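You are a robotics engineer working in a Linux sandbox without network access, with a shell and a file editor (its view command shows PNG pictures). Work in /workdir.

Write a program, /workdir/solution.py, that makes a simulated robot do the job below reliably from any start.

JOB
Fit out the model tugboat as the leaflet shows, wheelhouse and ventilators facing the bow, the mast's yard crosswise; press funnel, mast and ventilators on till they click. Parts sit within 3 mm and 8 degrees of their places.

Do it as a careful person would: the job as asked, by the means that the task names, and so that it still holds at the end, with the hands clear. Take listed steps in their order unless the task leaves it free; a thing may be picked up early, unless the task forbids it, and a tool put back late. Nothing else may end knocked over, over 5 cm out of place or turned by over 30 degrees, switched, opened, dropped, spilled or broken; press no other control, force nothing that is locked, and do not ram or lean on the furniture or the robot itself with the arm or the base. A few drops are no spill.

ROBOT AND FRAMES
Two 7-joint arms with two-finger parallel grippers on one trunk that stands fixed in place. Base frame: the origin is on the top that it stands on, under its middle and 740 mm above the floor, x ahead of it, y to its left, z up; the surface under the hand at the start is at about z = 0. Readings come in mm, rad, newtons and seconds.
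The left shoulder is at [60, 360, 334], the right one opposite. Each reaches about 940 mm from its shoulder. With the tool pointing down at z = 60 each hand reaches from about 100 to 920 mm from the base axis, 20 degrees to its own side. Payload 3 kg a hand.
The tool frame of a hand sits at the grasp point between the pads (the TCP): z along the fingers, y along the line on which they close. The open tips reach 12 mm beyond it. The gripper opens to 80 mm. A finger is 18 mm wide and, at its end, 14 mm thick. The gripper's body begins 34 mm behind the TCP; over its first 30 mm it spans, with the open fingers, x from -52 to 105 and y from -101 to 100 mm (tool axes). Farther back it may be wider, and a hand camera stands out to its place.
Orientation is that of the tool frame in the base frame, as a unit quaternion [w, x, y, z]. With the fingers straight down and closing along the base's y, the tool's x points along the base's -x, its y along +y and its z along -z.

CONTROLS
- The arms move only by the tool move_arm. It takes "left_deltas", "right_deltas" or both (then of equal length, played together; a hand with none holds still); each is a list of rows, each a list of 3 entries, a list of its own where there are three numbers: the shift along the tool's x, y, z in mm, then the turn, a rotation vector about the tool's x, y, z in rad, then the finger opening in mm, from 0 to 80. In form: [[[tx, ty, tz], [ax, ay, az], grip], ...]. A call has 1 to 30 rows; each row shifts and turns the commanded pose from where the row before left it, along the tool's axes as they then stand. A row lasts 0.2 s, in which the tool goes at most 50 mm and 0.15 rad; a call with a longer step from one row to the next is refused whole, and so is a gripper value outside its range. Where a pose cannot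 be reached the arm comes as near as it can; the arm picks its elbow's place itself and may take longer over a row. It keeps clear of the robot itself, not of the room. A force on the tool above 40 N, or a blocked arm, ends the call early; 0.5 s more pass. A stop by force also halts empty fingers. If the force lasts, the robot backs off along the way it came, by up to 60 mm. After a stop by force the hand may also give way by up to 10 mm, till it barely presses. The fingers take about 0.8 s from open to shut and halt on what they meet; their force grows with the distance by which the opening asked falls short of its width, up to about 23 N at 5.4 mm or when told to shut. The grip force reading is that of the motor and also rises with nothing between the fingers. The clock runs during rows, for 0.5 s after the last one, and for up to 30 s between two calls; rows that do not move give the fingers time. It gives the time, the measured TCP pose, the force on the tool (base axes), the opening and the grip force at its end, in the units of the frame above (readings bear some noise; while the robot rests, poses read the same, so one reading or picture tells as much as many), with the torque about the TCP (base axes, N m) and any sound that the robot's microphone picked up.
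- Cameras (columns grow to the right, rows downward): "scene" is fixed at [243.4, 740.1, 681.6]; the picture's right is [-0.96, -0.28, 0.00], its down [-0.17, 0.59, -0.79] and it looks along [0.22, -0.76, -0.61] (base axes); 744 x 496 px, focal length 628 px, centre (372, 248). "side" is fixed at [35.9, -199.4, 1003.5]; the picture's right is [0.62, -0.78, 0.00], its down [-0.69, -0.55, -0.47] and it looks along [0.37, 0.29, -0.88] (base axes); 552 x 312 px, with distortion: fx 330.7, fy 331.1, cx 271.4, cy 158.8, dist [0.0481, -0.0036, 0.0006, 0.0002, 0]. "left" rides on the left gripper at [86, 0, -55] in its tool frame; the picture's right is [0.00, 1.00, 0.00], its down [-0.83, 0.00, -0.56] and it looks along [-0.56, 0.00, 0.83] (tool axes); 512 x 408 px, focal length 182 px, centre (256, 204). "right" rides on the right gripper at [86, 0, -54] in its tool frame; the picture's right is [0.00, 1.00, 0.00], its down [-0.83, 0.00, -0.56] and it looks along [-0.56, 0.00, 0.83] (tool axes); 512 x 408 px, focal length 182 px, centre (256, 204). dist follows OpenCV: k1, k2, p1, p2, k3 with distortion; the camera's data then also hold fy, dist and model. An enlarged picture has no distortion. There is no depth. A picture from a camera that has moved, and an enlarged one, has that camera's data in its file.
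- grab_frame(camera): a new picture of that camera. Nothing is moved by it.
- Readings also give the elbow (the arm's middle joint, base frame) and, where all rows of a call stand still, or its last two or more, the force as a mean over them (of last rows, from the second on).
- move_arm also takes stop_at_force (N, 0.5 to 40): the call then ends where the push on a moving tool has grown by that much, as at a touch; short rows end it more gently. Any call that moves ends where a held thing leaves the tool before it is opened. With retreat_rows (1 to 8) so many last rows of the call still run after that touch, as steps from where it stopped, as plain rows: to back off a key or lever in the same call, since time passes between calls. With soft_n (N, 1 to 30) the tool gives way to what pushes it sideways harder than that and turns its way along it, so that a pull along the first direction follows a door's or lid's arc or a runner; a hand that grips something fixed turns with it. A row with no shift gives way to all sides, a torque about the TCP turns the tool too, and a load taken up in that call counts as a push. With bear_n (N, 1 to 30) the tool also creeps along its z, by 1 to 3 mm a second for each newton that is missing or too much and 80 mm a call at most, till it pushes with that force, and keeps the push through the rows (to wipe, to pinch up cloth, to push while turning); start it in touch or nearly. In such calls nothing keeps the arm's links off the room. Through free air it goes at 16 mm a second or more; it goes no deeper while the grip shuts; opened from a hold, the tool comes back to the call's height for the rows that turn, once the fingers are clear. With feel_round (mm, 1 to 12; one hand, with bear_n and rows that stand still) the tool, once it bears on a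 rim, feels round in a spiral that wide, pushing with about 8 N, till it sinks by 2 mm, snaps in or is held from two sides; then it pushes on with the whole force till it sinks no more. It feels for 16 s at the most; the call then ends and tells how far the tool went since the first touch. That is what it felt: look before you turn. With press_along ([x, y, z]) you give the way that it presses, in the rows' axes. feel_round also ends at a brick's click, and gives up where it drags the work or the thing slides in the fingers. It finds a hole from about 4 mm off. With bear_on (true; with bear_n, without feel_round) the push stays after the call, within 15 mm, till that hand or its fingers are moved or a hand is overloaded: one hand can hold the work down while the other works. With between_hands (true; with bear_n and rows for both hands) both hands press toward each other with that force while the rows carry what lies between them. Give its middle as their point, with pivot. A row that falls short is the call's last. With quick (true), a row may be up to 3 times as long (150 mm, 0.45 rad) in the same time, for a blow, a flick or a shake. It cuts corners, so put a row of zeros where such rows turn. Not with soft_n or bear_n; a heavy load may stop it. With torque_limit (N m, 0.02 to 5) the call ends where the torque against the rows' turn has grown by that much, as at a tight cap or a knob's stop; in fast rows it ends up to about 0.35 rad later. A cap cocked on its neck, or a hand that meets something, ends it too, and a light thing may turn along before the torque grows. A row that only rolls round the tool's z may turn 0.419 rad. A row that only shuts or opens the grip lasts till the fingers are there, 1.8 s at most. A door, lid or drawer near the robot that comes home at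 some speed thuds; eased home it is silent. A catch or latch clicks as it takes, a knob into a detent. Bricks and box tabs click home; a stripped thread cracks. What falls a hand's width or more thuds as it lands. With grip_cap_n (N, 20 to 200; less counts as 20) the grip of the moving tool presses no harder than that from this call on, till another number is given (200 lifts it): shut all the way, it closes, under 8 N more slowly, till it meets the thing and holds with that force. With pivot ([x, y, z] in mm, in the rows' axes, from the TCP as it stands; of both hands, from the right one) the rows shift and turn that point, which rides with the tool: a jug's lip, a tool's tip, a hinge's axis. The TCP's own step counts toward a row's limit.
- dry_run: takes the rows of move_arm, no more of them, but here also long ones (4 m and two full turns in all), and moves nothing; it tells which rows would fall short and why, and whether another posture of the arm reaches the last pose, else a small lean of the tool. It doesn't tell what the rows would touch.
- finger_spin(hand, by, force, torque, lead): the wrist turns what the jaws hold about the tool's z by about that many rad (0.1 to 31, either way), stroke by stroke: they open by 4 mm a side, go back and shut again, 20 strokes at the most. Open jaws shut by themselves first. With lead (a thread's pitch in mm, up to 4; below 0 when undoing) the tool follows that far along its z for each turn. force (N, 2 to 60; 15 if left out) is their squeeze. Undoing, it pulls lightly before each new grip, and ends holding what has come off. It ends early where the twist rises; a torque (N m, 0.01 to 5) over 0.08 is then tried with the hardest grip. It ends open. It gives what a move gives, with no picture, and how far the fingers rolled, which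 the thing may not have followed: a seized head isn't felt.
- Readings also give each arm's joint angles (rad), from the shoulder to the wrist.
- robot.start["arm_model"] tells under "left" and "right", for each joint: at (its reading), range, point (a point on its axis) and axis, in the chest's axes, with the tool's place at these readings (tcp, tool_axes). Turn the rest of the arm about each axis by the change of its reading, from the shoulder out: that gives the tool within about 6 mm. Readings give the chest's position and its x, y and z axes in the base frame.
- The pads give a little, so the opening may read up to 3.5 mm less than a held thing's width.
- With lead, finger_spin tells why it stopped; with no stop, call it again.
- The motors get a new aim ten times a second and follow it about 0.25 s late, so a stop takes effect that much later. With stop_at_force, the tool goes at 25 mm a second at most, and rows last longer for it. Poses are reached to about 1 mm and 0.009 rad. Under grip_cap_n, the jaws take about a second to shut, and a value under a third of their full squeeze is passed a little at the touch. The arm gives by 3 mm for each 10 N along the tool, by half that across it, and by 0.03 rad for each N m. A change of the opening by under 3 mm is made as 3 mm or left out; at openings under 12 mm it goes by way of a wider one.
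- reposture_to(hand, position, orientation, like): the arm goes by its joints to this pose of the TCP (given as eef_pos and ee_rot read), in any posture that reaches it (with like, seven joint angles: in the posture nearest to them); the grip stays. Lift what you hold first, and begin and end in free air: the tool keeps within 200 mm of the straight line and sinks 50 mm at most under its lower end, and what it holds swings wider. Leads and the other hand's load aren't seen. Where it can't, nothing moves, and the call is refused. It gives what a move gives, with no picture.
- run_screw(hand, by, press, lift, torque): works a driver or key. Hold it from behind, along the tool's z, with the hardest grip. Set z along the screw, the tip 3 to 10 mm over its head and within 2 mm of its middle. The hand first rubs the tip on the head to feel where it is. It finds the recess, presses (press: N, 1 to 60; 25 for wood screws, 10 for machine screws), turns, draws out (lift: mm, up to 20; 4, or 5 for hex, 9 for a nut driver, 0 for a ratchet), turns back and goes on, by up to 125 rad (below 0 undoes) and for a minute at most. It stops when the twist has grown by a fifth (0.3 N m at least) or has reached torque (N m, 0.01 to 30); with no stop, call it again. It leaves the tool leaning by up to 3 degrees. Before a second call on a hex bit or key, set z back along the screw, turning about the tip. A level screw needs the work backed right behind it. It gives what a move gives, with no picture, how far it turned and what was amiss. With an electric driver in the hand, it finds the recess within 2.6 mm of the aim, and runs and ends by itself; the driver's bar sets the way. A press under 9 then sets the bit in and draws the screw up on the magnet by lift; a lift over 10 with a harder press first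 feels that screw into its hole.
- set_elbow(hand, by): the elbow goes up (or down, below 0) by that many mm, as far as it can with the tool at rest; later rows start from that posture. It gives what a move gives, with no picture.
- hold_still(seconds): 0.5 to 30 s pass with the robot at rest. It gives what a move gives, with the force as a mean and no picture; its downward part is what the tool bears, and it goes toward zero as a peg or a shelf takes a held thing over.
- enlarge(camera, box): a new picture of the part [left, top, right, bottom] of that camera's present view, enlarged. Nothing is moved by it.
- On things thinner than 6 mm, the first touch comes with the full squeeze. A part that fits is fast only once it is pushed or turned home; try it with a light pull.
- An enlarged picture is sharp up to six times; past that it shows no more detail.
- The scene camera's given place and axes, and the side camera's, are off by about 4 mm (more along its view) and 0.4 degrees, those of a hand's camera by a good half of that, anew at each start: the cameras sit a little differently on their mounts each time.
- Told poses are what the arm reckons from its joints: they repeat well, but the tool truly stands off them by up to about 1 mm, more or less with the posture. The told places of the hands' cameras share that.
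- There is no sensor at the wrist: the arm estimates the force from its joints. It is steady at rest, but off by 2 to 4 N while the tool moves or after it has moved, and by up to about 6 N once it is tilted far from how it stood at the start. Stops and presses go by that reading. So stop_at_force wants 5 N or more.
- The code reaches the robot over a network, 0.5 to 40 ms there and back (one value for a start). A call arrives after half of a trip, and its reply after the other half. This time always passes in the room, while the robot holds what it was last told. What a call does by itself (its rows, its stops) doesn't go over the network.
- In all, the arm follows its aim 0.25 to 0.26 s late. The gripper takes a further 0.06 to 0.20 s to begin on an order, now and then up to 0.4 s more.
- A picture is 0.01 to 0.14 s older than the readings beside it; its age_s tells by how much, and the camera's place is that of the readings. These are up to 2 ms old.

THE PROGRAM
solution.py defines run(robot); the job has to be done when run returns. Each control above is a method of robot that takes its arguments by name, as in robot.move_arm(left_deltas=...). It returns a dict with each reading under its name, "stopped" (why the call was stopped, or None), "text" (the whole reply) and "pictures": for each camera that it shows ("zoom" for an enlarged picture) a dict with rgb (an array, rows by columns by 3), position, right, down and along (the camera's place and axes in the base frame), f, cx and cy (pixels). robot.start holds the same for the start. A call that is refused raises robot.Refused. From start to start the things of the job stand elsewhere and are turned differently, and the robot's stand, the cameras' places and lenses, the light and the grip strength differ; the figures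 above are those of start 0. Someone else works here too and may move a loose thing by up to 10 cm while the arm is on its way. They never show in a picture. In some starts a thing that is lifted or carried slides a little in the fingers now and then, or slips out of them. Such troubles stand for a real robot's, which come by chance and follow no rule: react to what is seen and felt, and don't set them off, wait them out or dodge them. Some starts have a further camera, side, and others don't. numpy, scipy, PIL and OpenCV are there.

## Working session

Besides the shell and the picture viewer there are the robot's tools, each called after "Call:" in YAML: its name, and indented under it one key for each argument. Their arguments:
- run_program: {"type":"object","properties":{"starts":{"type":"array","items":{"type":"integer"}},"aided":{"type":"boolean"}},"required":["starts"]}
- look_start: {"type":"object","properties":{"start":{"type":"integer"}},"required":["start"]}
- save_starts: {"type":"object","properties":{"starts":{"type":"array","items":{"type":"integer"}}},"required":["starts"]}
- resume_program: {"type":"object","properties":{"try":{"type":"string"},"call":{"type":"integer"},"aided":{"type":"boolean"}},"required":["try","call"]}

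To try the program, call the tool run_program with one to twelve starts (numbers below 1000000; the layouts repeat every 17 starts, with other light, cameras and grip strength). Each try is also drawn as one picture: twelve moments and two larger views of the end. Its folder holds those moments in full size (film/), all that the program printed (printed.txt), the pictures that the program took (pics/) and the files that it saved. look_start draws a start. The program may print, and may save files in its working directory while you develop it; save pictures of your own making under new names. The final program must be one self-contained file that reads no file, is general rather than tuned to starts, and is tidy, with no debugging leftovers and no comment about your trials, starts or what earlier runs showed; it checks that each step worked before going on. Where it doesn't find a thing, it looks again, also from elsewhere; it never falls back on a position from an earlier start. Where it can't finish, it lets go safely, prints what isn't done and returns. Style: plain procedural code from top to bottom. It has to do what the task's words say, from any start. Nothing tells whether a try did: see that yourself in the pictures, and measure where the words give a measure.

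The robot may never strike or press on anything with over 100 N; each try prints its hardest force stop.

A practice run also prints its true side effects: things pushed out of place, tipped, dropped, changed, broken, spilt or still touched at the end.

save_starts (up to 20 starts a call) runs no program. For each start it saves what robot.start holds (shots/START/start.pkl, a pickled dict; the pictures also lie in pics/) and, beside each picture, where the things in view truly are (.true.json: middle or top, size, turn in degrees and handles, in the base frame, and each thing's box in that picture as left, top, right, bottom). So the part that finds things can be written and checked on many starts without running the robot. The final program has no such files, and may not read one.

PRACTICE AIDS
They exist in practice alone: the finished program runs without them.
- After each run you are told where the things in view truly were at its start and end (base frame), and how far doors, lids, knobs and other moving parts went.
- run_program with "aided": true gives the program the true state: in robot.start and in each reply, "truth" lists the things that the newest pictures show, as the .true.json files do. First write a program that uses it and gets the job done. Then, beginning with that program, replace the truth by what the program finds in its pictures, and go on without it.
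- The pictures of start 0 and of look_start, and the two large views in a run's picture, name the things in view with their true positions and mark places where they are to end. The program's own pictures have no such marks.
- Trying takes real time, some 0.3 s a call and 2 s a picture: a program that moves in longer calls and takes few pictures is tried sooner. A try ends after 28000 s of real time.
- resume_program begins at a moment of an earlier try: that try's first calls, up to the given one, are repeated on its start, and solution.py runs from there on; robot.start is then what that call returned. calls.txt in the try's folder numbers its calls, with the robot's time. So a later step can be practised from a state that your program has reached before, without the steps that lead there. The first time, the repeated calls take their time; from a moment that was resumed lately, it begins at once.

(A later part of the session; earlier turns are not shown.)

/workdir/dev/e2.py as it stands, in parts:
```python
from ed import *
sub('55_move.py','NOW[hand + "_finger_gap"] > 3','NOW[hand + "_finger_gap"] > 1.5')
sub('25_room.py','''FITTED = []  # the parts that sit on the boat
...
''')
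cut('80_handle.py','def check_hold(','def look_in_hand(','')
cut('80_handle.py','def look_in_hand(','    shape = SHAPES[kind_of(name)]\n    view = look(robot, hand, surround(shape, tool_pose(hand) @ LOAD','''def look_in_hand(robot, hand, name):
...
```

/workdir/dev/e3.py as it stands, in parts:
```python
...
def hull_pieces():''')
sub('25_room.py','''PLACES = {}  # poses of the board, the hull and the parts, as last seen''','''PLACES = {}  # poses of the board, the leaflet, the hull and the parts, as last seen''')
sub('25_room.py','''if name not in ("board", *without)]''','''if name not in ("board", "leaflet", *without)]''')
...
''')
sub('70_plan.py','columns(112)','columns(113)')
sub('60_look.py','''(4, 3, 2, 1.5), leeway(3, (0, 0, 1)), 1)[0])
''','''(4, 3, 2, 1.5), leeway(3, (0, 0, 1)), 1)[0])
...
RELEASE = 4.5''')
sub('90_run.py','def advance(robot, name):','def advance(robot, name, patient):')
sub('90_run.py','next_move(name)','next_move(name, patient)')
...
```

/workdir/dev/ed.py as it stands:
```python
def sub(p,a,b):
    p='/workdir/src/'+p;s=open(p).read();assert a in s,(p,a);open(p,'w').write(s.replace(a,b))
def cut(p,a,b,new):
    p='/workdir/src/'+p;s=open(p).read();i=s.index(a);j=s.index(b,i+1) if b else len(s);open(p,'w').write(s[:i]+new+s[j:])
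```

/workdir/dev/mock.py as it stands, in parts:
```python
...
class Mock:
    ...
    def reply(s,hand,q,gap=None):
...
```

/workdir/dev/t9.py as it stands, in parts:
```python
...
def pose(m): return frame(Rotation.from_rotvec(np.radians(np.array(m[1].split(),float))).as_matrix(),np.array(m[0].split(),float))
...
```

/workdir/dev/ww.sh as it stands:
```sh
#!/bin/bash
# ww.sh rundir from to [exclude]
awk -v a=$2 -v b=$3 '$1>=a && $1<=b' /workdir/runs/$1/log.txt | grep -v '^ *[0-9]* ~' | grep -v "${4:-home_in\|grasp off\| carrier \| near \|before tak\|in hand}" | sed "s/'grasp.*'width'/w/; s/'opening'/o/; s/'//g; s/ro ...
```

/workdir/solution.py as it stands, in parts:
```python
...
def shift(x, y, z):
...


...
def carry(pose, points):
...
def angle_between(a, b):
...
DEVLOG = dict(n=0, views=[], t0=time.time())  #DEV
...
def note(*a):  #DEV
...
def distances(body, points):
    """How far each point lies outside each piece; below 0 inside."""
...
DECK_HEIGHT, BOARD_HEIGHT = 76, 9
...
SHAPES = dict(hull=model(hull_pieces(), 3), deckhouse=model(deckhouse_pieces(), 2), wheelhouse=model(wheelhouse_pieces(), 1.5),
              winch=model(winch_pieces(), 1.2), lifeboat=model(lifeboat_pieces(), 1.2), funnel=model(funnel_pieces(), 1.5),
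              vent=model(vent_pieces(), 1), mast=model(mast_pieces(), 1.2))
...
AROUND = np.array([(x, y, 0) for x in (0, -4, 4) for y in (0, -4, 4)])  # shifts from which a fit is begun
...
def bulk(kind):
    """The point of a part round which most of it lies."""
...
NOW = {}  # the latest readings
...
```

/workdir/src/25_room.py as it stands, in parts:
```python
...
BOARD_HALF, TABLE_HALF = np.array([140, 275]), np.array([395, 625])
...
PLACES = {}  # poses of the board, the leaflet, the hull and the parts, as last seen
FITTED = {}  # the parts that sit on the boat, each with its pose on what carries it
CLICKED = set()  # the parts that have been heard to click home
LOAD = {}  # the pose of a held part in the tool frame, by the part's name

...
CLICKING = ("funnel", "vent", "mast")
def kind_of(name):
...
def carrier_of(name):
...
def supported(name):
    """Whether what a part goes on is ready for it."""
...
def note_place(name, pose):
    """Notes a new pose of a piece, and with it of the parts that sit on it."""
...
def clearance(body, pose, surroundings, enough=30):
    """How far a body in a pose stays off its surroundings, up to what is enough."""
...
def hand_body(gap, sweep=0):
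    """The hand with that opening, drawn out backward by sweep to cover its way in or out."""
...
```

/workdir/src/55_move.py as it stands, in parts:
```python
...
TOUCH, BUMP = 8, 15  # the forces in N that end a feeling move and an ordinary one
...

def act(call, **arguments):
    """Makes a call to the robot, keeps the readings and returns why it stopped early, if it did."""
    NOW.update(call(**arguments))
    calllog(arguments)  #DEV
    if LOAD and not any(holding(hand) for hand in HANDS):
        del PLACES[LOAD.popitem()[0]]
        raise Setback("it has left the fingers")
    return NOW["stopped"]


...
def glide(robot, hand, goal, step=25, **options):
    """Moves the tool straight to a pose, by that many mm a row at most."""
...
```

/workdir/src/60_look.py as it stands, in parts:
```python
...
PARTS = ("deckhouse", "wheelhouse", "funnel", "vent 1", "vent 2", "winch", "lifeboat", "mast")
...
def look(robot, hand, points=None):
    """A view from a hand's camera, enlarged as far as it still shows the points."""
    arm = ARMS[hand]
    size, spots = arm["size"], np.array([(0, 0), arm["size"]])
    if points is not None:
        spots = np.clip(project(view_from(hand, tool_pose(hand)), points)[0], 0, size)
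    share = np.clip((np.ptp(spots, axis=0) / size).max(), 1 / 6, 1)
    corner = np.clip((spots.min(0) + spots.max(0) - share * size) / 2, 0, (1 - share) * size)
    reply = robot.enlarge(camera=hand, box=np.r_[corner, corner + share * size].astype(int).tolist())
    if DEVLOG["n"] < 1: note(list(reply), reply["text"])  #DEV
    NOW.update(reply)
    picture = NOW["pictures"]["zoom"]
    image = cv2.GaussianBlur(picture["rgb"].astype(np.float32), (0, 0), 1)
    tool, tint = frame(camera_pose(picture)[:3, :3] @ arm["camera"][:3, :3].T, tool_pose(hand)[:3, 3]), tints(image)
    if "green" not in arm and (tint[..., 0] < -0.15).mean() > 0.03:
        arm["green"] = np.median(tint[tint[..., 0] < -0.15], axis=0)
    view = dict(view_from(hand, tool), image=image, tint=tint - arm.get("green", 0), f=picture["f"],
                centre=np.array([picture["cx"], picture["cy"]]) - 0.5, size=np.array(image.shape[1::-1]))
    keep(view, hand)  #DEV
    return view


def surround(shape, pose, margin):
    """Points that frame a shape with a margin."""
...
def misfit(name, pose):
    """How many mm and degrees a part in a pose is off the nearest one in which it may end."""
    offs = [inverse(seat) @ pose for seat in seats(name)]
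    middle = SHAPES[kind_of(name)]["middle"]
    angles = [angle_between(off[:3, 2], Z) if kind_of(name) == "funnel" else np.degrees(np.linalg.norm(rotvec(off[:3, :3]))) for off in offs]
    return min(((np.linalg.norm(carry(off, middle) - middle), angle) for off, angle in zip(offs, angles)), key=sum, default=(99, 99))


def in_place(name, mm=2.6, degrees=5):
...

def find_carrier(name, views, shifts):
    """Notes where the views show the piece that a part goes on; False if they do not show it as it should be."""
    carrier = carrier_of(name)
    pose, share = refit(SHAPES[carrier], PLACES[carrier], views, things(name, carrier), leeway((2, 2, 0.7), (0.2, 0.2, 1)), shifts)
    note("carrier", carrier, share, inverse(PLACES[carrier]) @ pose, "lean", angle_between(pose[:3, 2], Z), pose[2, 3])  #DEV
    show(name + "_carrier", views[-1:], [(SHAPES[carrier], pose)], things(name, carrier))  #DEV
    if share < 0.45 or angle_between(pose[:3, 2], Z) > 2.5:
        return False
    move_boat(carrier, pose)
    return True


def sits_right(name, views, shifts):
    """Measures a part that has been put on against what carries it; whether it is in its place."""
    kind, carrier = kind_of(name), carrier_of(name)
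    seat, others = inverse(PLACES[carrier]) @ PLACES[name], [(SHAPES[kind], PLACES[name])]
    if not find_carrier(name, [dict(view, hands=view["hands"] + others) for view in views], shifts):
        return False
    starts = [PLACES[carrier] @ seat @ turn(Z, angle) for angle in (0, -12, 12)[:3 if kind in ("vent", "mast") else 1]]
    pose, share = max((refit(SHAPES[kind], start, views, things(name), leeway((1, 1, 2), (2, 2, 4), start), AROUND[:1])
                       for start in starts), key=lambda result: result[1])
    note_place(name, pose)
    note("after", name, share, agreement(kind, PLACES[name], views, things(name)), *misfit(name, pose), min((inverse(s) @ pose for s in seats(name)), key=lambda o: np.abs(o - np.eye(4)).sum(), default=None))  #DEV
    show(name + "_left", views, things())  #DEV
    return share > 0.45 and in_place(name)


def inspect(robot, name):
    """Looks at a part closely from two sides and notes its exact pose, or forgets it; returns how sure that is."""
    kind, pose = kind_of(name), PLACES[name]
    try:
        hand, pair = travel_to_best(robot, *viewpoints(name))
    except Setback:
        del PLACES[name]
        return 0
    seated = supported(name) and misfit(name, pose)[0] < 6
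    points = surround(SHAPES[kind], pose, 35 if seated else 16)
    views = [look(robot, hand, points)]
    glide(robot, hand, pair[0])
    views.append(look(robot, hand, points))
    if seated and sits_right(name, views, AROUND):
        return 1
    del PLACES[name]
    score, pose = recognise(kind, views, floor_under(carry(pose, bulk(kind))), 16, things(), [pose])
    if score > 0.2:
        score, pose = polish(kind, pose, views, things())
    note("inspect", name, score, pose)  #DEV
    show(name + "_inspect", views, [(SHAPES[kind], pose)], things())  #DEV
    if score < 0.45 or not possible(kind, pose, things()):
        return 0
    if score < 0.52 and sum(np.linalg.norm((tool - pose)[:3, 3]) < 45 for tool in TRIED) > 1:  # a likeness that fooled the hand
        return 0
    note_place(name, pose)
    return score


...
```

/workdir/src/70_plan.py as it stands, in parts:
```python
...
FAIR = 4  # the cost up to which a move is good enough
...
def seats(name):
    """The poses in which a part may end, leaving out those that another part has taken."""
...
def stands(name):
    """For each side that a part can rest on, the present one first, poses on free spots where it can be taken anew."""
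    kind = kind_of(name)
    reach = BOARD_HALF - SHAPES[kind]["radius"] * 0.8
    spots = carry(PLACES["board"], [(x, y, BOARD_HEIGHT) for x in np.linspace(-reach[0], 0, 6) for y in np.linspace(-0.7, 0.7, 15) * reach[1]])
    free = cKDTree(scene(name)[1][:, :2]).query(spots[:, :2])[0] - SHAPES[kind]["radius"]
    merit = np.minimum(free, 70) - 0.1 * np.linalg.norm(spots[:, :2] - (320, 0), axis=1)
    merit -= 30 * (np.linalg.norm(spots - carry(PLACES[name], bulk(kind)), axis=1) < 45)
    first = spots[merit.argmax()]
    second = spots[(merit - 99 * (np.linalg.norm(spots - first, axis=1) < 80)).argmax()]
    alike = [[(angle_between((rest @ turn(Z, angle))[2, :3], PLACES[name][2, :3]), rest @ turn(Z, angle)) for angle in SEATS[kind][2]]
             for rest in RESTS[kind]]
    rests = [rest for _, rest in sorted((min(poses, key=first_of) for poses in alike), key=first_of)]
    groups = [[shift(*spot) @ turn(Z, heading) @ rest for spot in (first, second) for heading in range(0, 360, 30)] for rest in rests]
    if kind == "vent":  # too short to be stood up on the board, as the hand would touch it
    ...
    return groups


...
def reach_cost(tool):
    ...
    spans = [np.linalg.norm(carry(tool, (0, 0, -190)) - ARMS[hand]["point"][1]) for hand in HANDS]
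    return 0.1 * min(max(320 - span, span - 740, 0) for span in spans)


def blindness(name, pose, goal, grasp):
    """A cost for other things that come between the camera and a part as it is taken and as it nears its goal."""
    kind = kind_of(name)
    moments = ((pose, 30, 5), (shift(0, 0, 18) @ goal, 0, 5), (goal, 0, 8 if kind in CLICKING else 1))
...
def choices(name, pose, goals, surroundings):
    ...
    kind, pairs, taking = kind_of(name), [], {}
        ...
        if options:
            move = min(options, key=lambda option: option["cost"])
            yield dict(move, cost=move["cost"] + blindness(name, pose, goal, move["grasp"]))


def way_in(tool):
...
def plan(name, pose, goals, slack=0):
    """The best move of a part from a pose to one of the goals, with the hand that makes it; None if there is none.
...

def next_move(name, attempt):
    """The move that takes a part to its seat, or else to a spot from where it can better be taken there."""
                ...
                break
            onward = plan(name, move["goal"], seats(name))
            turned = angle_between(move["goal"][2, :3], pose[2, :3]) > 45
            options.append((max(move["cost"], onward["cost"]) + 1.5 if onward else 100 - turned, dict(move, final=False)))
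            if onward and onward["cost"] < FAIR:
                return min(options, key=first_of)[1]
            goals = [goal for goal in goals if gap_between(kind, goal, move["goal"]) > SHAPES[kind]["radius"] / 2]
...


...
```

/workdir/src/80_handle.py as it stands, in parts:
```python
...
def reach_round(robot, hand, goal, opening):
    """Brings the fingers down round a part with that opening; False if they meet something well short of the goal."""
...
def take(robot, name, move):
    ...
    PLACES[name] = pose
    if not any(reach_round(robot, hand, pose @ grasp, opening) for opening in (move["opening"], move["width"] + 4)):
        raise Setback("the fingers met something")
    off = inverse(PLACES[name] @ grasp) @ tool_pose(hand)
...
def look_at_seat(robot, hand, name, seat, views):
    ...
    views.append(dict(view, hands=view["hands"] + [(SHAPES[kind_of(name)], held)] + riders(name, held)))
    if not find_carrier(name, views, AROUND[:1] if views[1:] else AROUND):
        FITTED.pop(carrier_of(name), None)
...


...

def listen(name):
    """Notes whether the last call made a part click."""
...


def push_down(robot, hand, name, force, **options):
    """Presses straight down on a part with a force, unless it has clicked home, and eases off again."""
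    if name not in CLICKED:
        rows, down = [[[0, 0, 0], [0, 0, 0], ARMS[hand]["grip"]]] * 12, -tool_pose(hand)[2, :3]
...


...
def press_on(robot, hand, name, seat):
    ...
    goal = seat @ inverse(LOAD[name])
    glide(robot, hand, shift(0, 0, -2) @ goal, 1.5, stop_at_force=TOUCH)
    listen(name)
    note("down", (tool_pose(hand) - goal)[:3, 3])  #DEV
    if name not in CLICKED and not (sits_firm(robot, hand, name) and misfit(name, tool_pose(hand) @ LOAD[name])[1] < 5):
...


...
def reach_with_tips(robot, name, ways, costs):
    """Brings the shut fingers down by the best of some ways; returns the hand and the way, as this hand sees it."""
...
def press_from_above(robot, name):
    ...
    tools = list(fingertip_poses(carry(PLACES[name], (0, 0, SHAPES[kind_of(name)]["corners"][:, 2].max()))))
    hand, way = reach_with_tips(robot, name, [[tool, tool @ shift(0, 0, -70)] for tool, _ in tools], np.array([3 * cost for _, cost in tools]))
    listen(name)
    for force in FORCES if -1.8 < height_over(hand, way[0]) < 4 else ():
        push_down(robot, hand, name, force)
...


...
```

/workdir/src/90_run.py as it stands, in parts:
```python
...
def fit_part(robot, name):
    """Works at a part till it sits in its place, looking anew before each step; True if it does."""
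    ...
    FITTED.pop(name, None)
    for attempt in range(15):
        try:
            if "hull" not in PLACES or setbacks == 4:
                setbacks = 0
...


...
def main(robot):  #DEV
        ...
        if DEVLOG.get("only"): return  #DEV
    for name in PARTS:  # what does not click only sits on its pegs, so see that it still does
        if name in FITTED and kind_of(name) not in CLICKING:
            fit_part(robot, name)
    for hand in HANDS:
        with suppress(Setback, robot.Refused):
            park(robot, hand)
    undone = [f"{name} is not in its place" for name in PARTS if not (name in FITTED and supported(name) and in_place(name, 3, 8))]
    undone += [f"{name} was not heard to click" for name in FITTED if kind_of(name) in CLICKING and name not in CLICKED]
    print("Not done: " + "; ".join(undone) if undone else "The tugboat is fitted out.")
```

```bash
cd /workdir/dev; cat ../runs/02*/log.txt | grep -o "heard.*" | sort | uniq -c; cat > e_tmp.py <<'EOF'
from ed import *
# A narrower retry only where the part passes
sub('80_handle.py', '''    if not any(reach_round(robot, hand, pose @ grasp, opening) for opening in (move["opening"], move["width"] + 4)):
''', '''    narrower = (opening for opening in np.arange(move["width"] + 4, move["opening"])
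                if distances(hand_body(opening, 70), carry(inverse(grasp), shape["dots"])).min() > 1.7)
    if not (reach_round(robot, hand, pose @ grasp, move["opening"]) or reach_round(robot, hand, pose @ grasp, next(narrower, move["opening"]))):
''')
# B clicks in any reply
sub('25_room.py', '''CLICKED = set()  # the parts that have been heard to click home
''', '''PRESSED = set()  # the part that is being pressed on, whose click may be heard at any time
CLICKED = set()  # the parts that have been heard to click home
''')
sub('55_move.py', '''def act(call, **arguments):
    """Makes a call to the robot, keeps the readings and returns why it stopped early, if it did."""
    NOW.update(call(**arguments))
''', '''def read(reply):
    """Keeps the readings of a reply and listens for a click."""
    NOW.update(reply)
    if any(line.startswith("heard") and ("snap" in line or "click" in line) for line in reply["text"].splitlines()):
        CLICKED.update(name for name in PRESSED if kind_of(name) in CLICKING)


def act(call, **arguments):
    """Makes a call that moves the robot and returns why it stopped early, if it did."""
    read(call(**arguments))
''')
sub('60_look.py', '''    reply = robot.enlarge(camera=hand, box=np.r_[corner, corner + share * size].astype(int).tolist())
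    if DEVLOG["n"] < 1: note(list(reply), reply["text"])  #DEV
    NOW.update(reply)
''', '''    read(robot.enlarge(camera=hand, box=np.r_[corner, corner + share * size].astype(int).tolist()))
''')
cut('80_handle.py', 'def listen(name):', 'def push_down(', '')
sub('80_handle.py', '''**options)
        listen(name)
''', '''**options)
''')
sub('80_handle.py', '''    glide(robot, hand, shift(0, 0, -2) @ goal, 1.5, stop_at_force=TOUCH)
    listen(name)
''', '''    PRESSED.add(name)
    glide(robot, hand, shift(0, 0, -2) @ goal, 1.5, stop_at_force=TOUCH)
''')
sub('80_handle.py', '''    hand, way = reach_with_tips(robot, name, [[tool, tool @ shift(0, 0, -70)] for tool, _ in tools], np.array([3 * cost for _, cost in tools]))
    listen(name)
''', '''    PRESSED.add(name)
    hand, way = reach_with_tips(robot, name, [[tool, tool @ shift(0, 0, -70)] for tool, _ in tools], np.array([3 * cost for _, cost in tools]))
''')
sub('90_run.py', '''    for attempt in range(15):
        try:
''', '''    for attempt in range(24):
        PRESSED.clear()
        try:
''')
# C, H
sub('90_run.py', '''    for name in PARTS:  # what does not click only sits on its pegs, so see that it still does
        if name in FITTED and kind_of(name) not in CLICKING:
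            fit_part(robot, name)
''', '''    for name in PARTS:  # sees that what only sits on its pegs still does, and tries again with what is left
        if name not in FITTED or kind_of(name) not in CLICKING:
            fit_part(robot, name)
''')
sub('90_run.py', '''    undone = [f"{name} is not in its place" for name in PARTS if not (name in FITTED and supported(name) and in_place(name, 3, 8))]
''', '''    undone = [f"{name} is not in its place" for name in PARTS
              if not (name in FITTED and supported(name) and in_place(name, 6 if name in CLICKED else 3, 8))]
''')
# D hull refit with a part aboard
sub('60_look.py', '''def find_carrier(name, views, shifts):
    """Notes where the views show the piece that a part goes on; False if they do not show it as it should be."""
    carrier = carrier_of(name)
''', '''def find_carrier(carrier, name, views, shifts):
    """Notes where the views show the piece under a part; False if they do not show it as it should be."""
''')
sub('60_look.py', '''    if not find_carrier(name, [dict(''', '''    if not find_carrier(carrier, name, [dict(''')
sub('80_handle.py', '''    if not find_carrier(name, views,''', '''    if not find_carrier(carrier_of(name), name, views,''')
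sub('60_look.py', '''    seated = supported(name) and misfit(name, pose)[0] < 6
    points = surround(SHAPES[kind], pose, 35 if seated else 16)
''', '''    aboard = carry(pose, bulk(kind))[2] > DECK_HEIGHT
    points = surround(SHAPES[kind], pose, 35 if aboard else 16)
''')
sub('60_look.py', '''    if seated and sits_right(name, views, AROUND):
        return 1
''', '''    if supported(name) and misfit(name, pose)[0] < 6 and sits_right(name, views, AROUND):
        return 1
''')
sub('60_look.py', '''        return 0
    note_place(name, pose)
    return score
''', '''        return 0
    if aboard:  # the fingers will pass close by its pegs and its rim
        find_carrier("hull", name, [dict(view, hands=view["hands"] + [(SHAPES[kind], pose)]) for view in views], AROUND)
    note_place(name, pose)
    return score
''')
# E side room
sub('70_plan.py', '''            move = min(options, key=lambda option: option["cost"])
            yield dict(move, cost=move["cost"] + blindness(name, pose, goal, move["grasp"]))
''', '''            move = min(options, key=lambda option: option["cost"])
            beside = clearance(hand_body(move["opening"], 70), shift(0, 0, 3.5) @ pose @ move["grasp"], surroundings, 4)
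            yield dict(move, cost=move["cost"] + 0.5 * (4 - beside) + blindness(name, pose, goal, move["grasp"]))
''')
# F
sub('70_plan.py', '''    merit = np.minimum(free, 70) - 0.1 * np.linalg.norm(spots[:, :2] - (320, 0), axis=1)
''', '''    inside = (BOARD_HALF - np.abs(carry(inverse(PLACES["board"]), spots)[:, :2])).min(1)
    merit = np.minimum(free, np.minimum(1.7 * inside, 70)) - 0.1 * np.linalg.norm(spots[:, :2] - (320, 0), axis=1)
''')
# G
sub('70_plan.py', '''def next_move(name, attempt):''', '''def cost_onward(name, pose, stands_between):
    """What it costs to take a part from a pose to its seat, directly or else by way of one of the stands."""
    for goals, slack, extra in ((seats(name), 0, 0), (stands_between, 3, FAIR + 1)):
        move = plan(name, pose, goals, slack)
        if move:
            return move["cost"] + extra
    return 100


def next_move(name, attempt):''')
sub('70_plan.py', '''            onward = plan(name, move["goal"], seats(name))
            turned = angle_between(move["goal"][2, :3], pose[2, :3]) > 45
            options.append((max(move["cost"], onward["cost"]) + 1.5 if onward else 100 - turned, dict(move, final=False)))
            if onward and onward["cost"] < FAIR:
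''', '''            onward = cost_onward(name, move["goal"], groups[1] if kind == "vent" and move["goal"][2, 3] < DECK_HEIGHT / 2 else [])
            turned = angle_between(move["goal"][2, :3], pose[2, :3]) > 45
            options.append((max(move["cost"], onward) + 1.5 - (turned and onward > 99), dict(move, final=False)))
            if max(move["cost"] - 3, onward) < FAIR:
''')
EOF
python3 e_tmp.py; rm e_tmp.py; cd ..; ./build.sh; python3 dev/lint.py | grep -v "unused local"; grep -n "listen\|find_carrier" solution.py
```

```text
    136 heard: snap
     18 heard: thud
1967 solution.py
unused {'run', 'resting'}
919:    """Keeps the readings of a reply and listens for a click."""
1250:def find_carrier(carrier, name, views, shifts):
1265:    if not find_carrier(carrier, name, [dict(view, hands=view["hands"] + others) for view in views], shifts):
1302:        find_carrier("hull", name, [dict(view, hands=view["hands"] + [(SHAPES[kind], pose)]) for view in views], AROUND)
1699:    if not find_carrier(carrier_of(name), name, views, AROUND[:1] if views[1:] else AROUND):
```

```bash
cd /workdir/dev; export OMP_NUM_THREADS=1 OPENBLAS_NUM_THREADS=1; (python3 plan_t.py 9 12 3 14 6 2 5 16 0 1 4 7 8 10 11 13 15 > /tmp/plan.txt 2>&1 &) ; sleep 560; cat /tmp/plan.txt
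```

```text
9: de r1; wh r1; fu r3; ve away:winch push7 l3> r4; ve push12 r4> r4; wi l1; li l2; ma l2> l4
12: de r2; wh l4; fu l3; ve r4; ve r5> r3^ l2; wi l2> l1; li l4; ma push10 l6
3: de r3; wh l0; fu r3; ve l5^ l2; ve r1> r4; wi l0; li r3; ma l4
14: de r1; wh l1; fu r3; ve r2> r3; ve r4^ l1^ l3; wi l1; li l4; ma r3
6: de r1; wh l1; fu r3; ve r3^ l1; ve r2> r4; wi r2; li l10> r2; ma l3
2: de l1; wh l1; fu r4; ve push10 r3> l3; ve r3> r3; wi l3> l1; li l3; ma l2> r4
5: de r5> l1; wh l1; fu r1> l3; ve r3; ve r4; wi l2> l1; li r1> l2; ma push25 r4> l4
```

```bash
cd /workdir/dev; W=140 ./ww.sh 025_start107 2560 3700 "home_in\|grasp off\| carrier \| near \|before tak\|in hand\|mount\|board \[\|leaflet" | grep -v "inspect.* 0\.[0-3][0-9] \[" | grep -A40 "inspect mast" | head -30; cat /tmp/plan.txt | tail -n +8
```

```text
2808 inspect mast 0.71 [239.0 -437.7 16.8|-74.9 -66.1 -67.4]
2814 move mast None
2897 ! mov r t1284.5 [223.8 -402.9 24.1|-0.1 -136.0 -0.0] F [ 1.1 -1.9  2. ] g 0.00 {s: 5} touch
2897 push mast [223.8 -402.8 22.1|-0.0 -136.0 -0.0] [ 54.45 -54.45   0.  ] 2.01
2900 ! mov r t1287.5 [237.2 -416.4 28.0|-0.3 -136.0 0.1] F [-2.1 -1.7  6.3] g 0.00 {s: 15} touch
2996 inspect mast 0.68 [244.2 -442.0 16.9|-72.1 68.4 64.2]
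3000 move mast None
3075 ! mov l t1409.0 [211.0 -328.8 23.0|-178.2 0.4 23.6] F [1.4 0.1 0. ] g 0.00 {s: 5} touch
3075 push mast [211.3 -328.9 22.2|-178.5 0.0 23.5] [ 38.5  -66.68   0.  ] 0.75
3179 inspect mast 0.69 [253.9 -447.5 16.3|-77.2 -64.4 -70.4]
3188 move mast None
3278 ! mov l t1533.4 [293.0 -335.4 21.4|180.0 0.0 0.0] F [ 0.9 -0.8  0.8] g 0.00 {s: 5} touch
3278 push mast [292.9 -335.8 21.0|-180.0 0.0 0.0] [ -8.28 -30.91   0.  ] 0.40
3303 inspect mast 0.69 [242.5 -473.3 12.5|-78.2 -61.8 -74.9]
3310 move mast {cost: 3.16, w: 12.50, o: 20.50, goal: [226.8 28.4 16.9|55.1 -78.7 45.9], hand: right, final: False}
3374 ! mov r t1605.5 [217.8 9.0 24.8|78.8 -123.1 22.6] F [-0.2 -3.3  1.1] g 11.50 {s: 6} touch
3389 inspect mast 0.70 [227.0 29.1 16.9|55.3 -78.2 45.2]
3392 move mast {cost: 3.80, w: 12.50, o: 26.50, goal: [359.3 -53.3 75.4|-0.2 0.0 90.1], hand: left, final: True}
3477 ! mov l t1677.1 [359.6 -43.8 107.7|88.5 -82.9 60.8] F [ 1.8 -0.7  1.4] g 11.20 {s: 8} touch
3477 down [-0.08 -0.24  1.67]
3486 ! mov l t1680.3 [359.6 -43.7 106.5|88.0 -82.8 60.9] F [-2.2  0.6 14.7] g 11.20 {bear_n: 14}  heard: snap
3488 pressed True [-0.08 -0.24  0.47] [-0.2 0.4 0.4|0.4 -0.0 -0.3]
3496 after mast 0.83 0.72 1.35 0.93 [-0.1 0.1 1.1|0.3 0.9 -0.3]
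3517 after deckhouse 0.79 0.43 0.52 1.46 [-0.3 -0.8 -0.2|-1.4 0.1 0.3]
3537 after wheelhouse 0.69 0.65 1.32 0.47 [-0.4 0.0 -1.3|-0.1 0.4 0.2]
3554 after winch 0.71 0.62 3.18 1.34 [0.3 -0.5 -3.2|-0.9 -0.9 -0.2]
3556 inspect winch 0.52 [360.3 -238.9 72.9|0.5 0.3 -90.2]
3559 move winch {cost: 2.34, w: 34, o: 48, goal: [359.8 -239.0 75.8|-0.8 0.6 -90.0], hand: left, final: True}
3639 down [ 0.39 -0.06 -0.13]
3643 pressed False [ 0.39 -0.06 -0.13] [-0.6 0.5 0.5|0.4 5.3 -1.1]
```

```bash
cd /workdir/dev; cat > e_tmp.py <<'EOF'
from ed import *
sub('60_look.py', '''    middle = SHAPES[kind_of(name)]["middle"]
    angles =''', '''    middle = SHAPES[kind_of(name)]["middle"]
    gaps = [carry(off, middle) - middle for off in offs]
    lengths = [np.hypot(np.hypot(x, y), max(z, -0.4 * z)) for x, y, z in gaps]  # a part cannot really be lower than its seat
    angles =''')
sub('60_look.py', '''    return min(((np.linalg.norm(carry(off, middle) - middle), angle) for off, angle in zip(offs, angles)), key=sum, default=(99, 99))''',
 '''    return min(zip(lengths, angles), key=sum, default=(99, 99))''')
EOF
python3 e_tmp.py; rm e_tmp.py; sleep 420; cat /tmp/plan.txt | tail -n +8
```

```text
16: de l2; wh l1; fu l3; ve r4; ve r1> r3; wi r2> l6; li l1; ma l4
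0: de r1; wh l1; fu l2; ve l2; ve r1> r3; wi l1; li l1; ma l3
1: de r3; wh r1; fu l2; ve r2> r4; ve l3; wi r2; li l1; ma l1> l4
4: de r1; wh l0; fu l3; ve l1> r4; ve r2> r3; wi l1; li l1; ma l4
7: de r1; wh r1; fu r2; ve r3; ve r3; wi l4> l1; li r3; ma l2> r4
8: de r1; wh l5; fu r3; ve r3> r4; ve r7> l3; wi l1; li l2; ma r3
10: de r1; wh l1; fu r1> r3; ve r3; ve r3; wi r1> l6; li l1; ma l4> l3
11: de r1; wh r1; fu r3; ve l4; ve r2; wi l2; li l1; ma l4
13: de r1; wh l0; fu r1> r3; ve r2> l4; ve r4; wi l3> l1; li l2; ma l2> l3
15: de r1; wh r2; fu r2; ve r1> r3; ve r1> r4; wi l4; li l1; ma l2> l4
```

```bash
cd /workdir && ./build.sh final && wc -l solution.py && python3 dev/lint.py | grep -v "unused local"; grep -n "DEV\|open(\|pickle\|truth" solution.py | head; python3 -c "import ast;ast.parse(open('solution.py').read())"; cat build.sh
```

```text
1893 solution.py
1893 solution.py
unused {'run', 'resting'}
#!/bin/bash
# build.sh [final]
cd /workdir
if [ "$1" = final ]; then cat src/*.py | grep -v '#DEV$' > solution.py; else cat src/*.py > solution.py; fi
python3 -m pyflakes solution.py 2>/dev/null; python3 -m py_compile solution.py; wc -l solution.py
```

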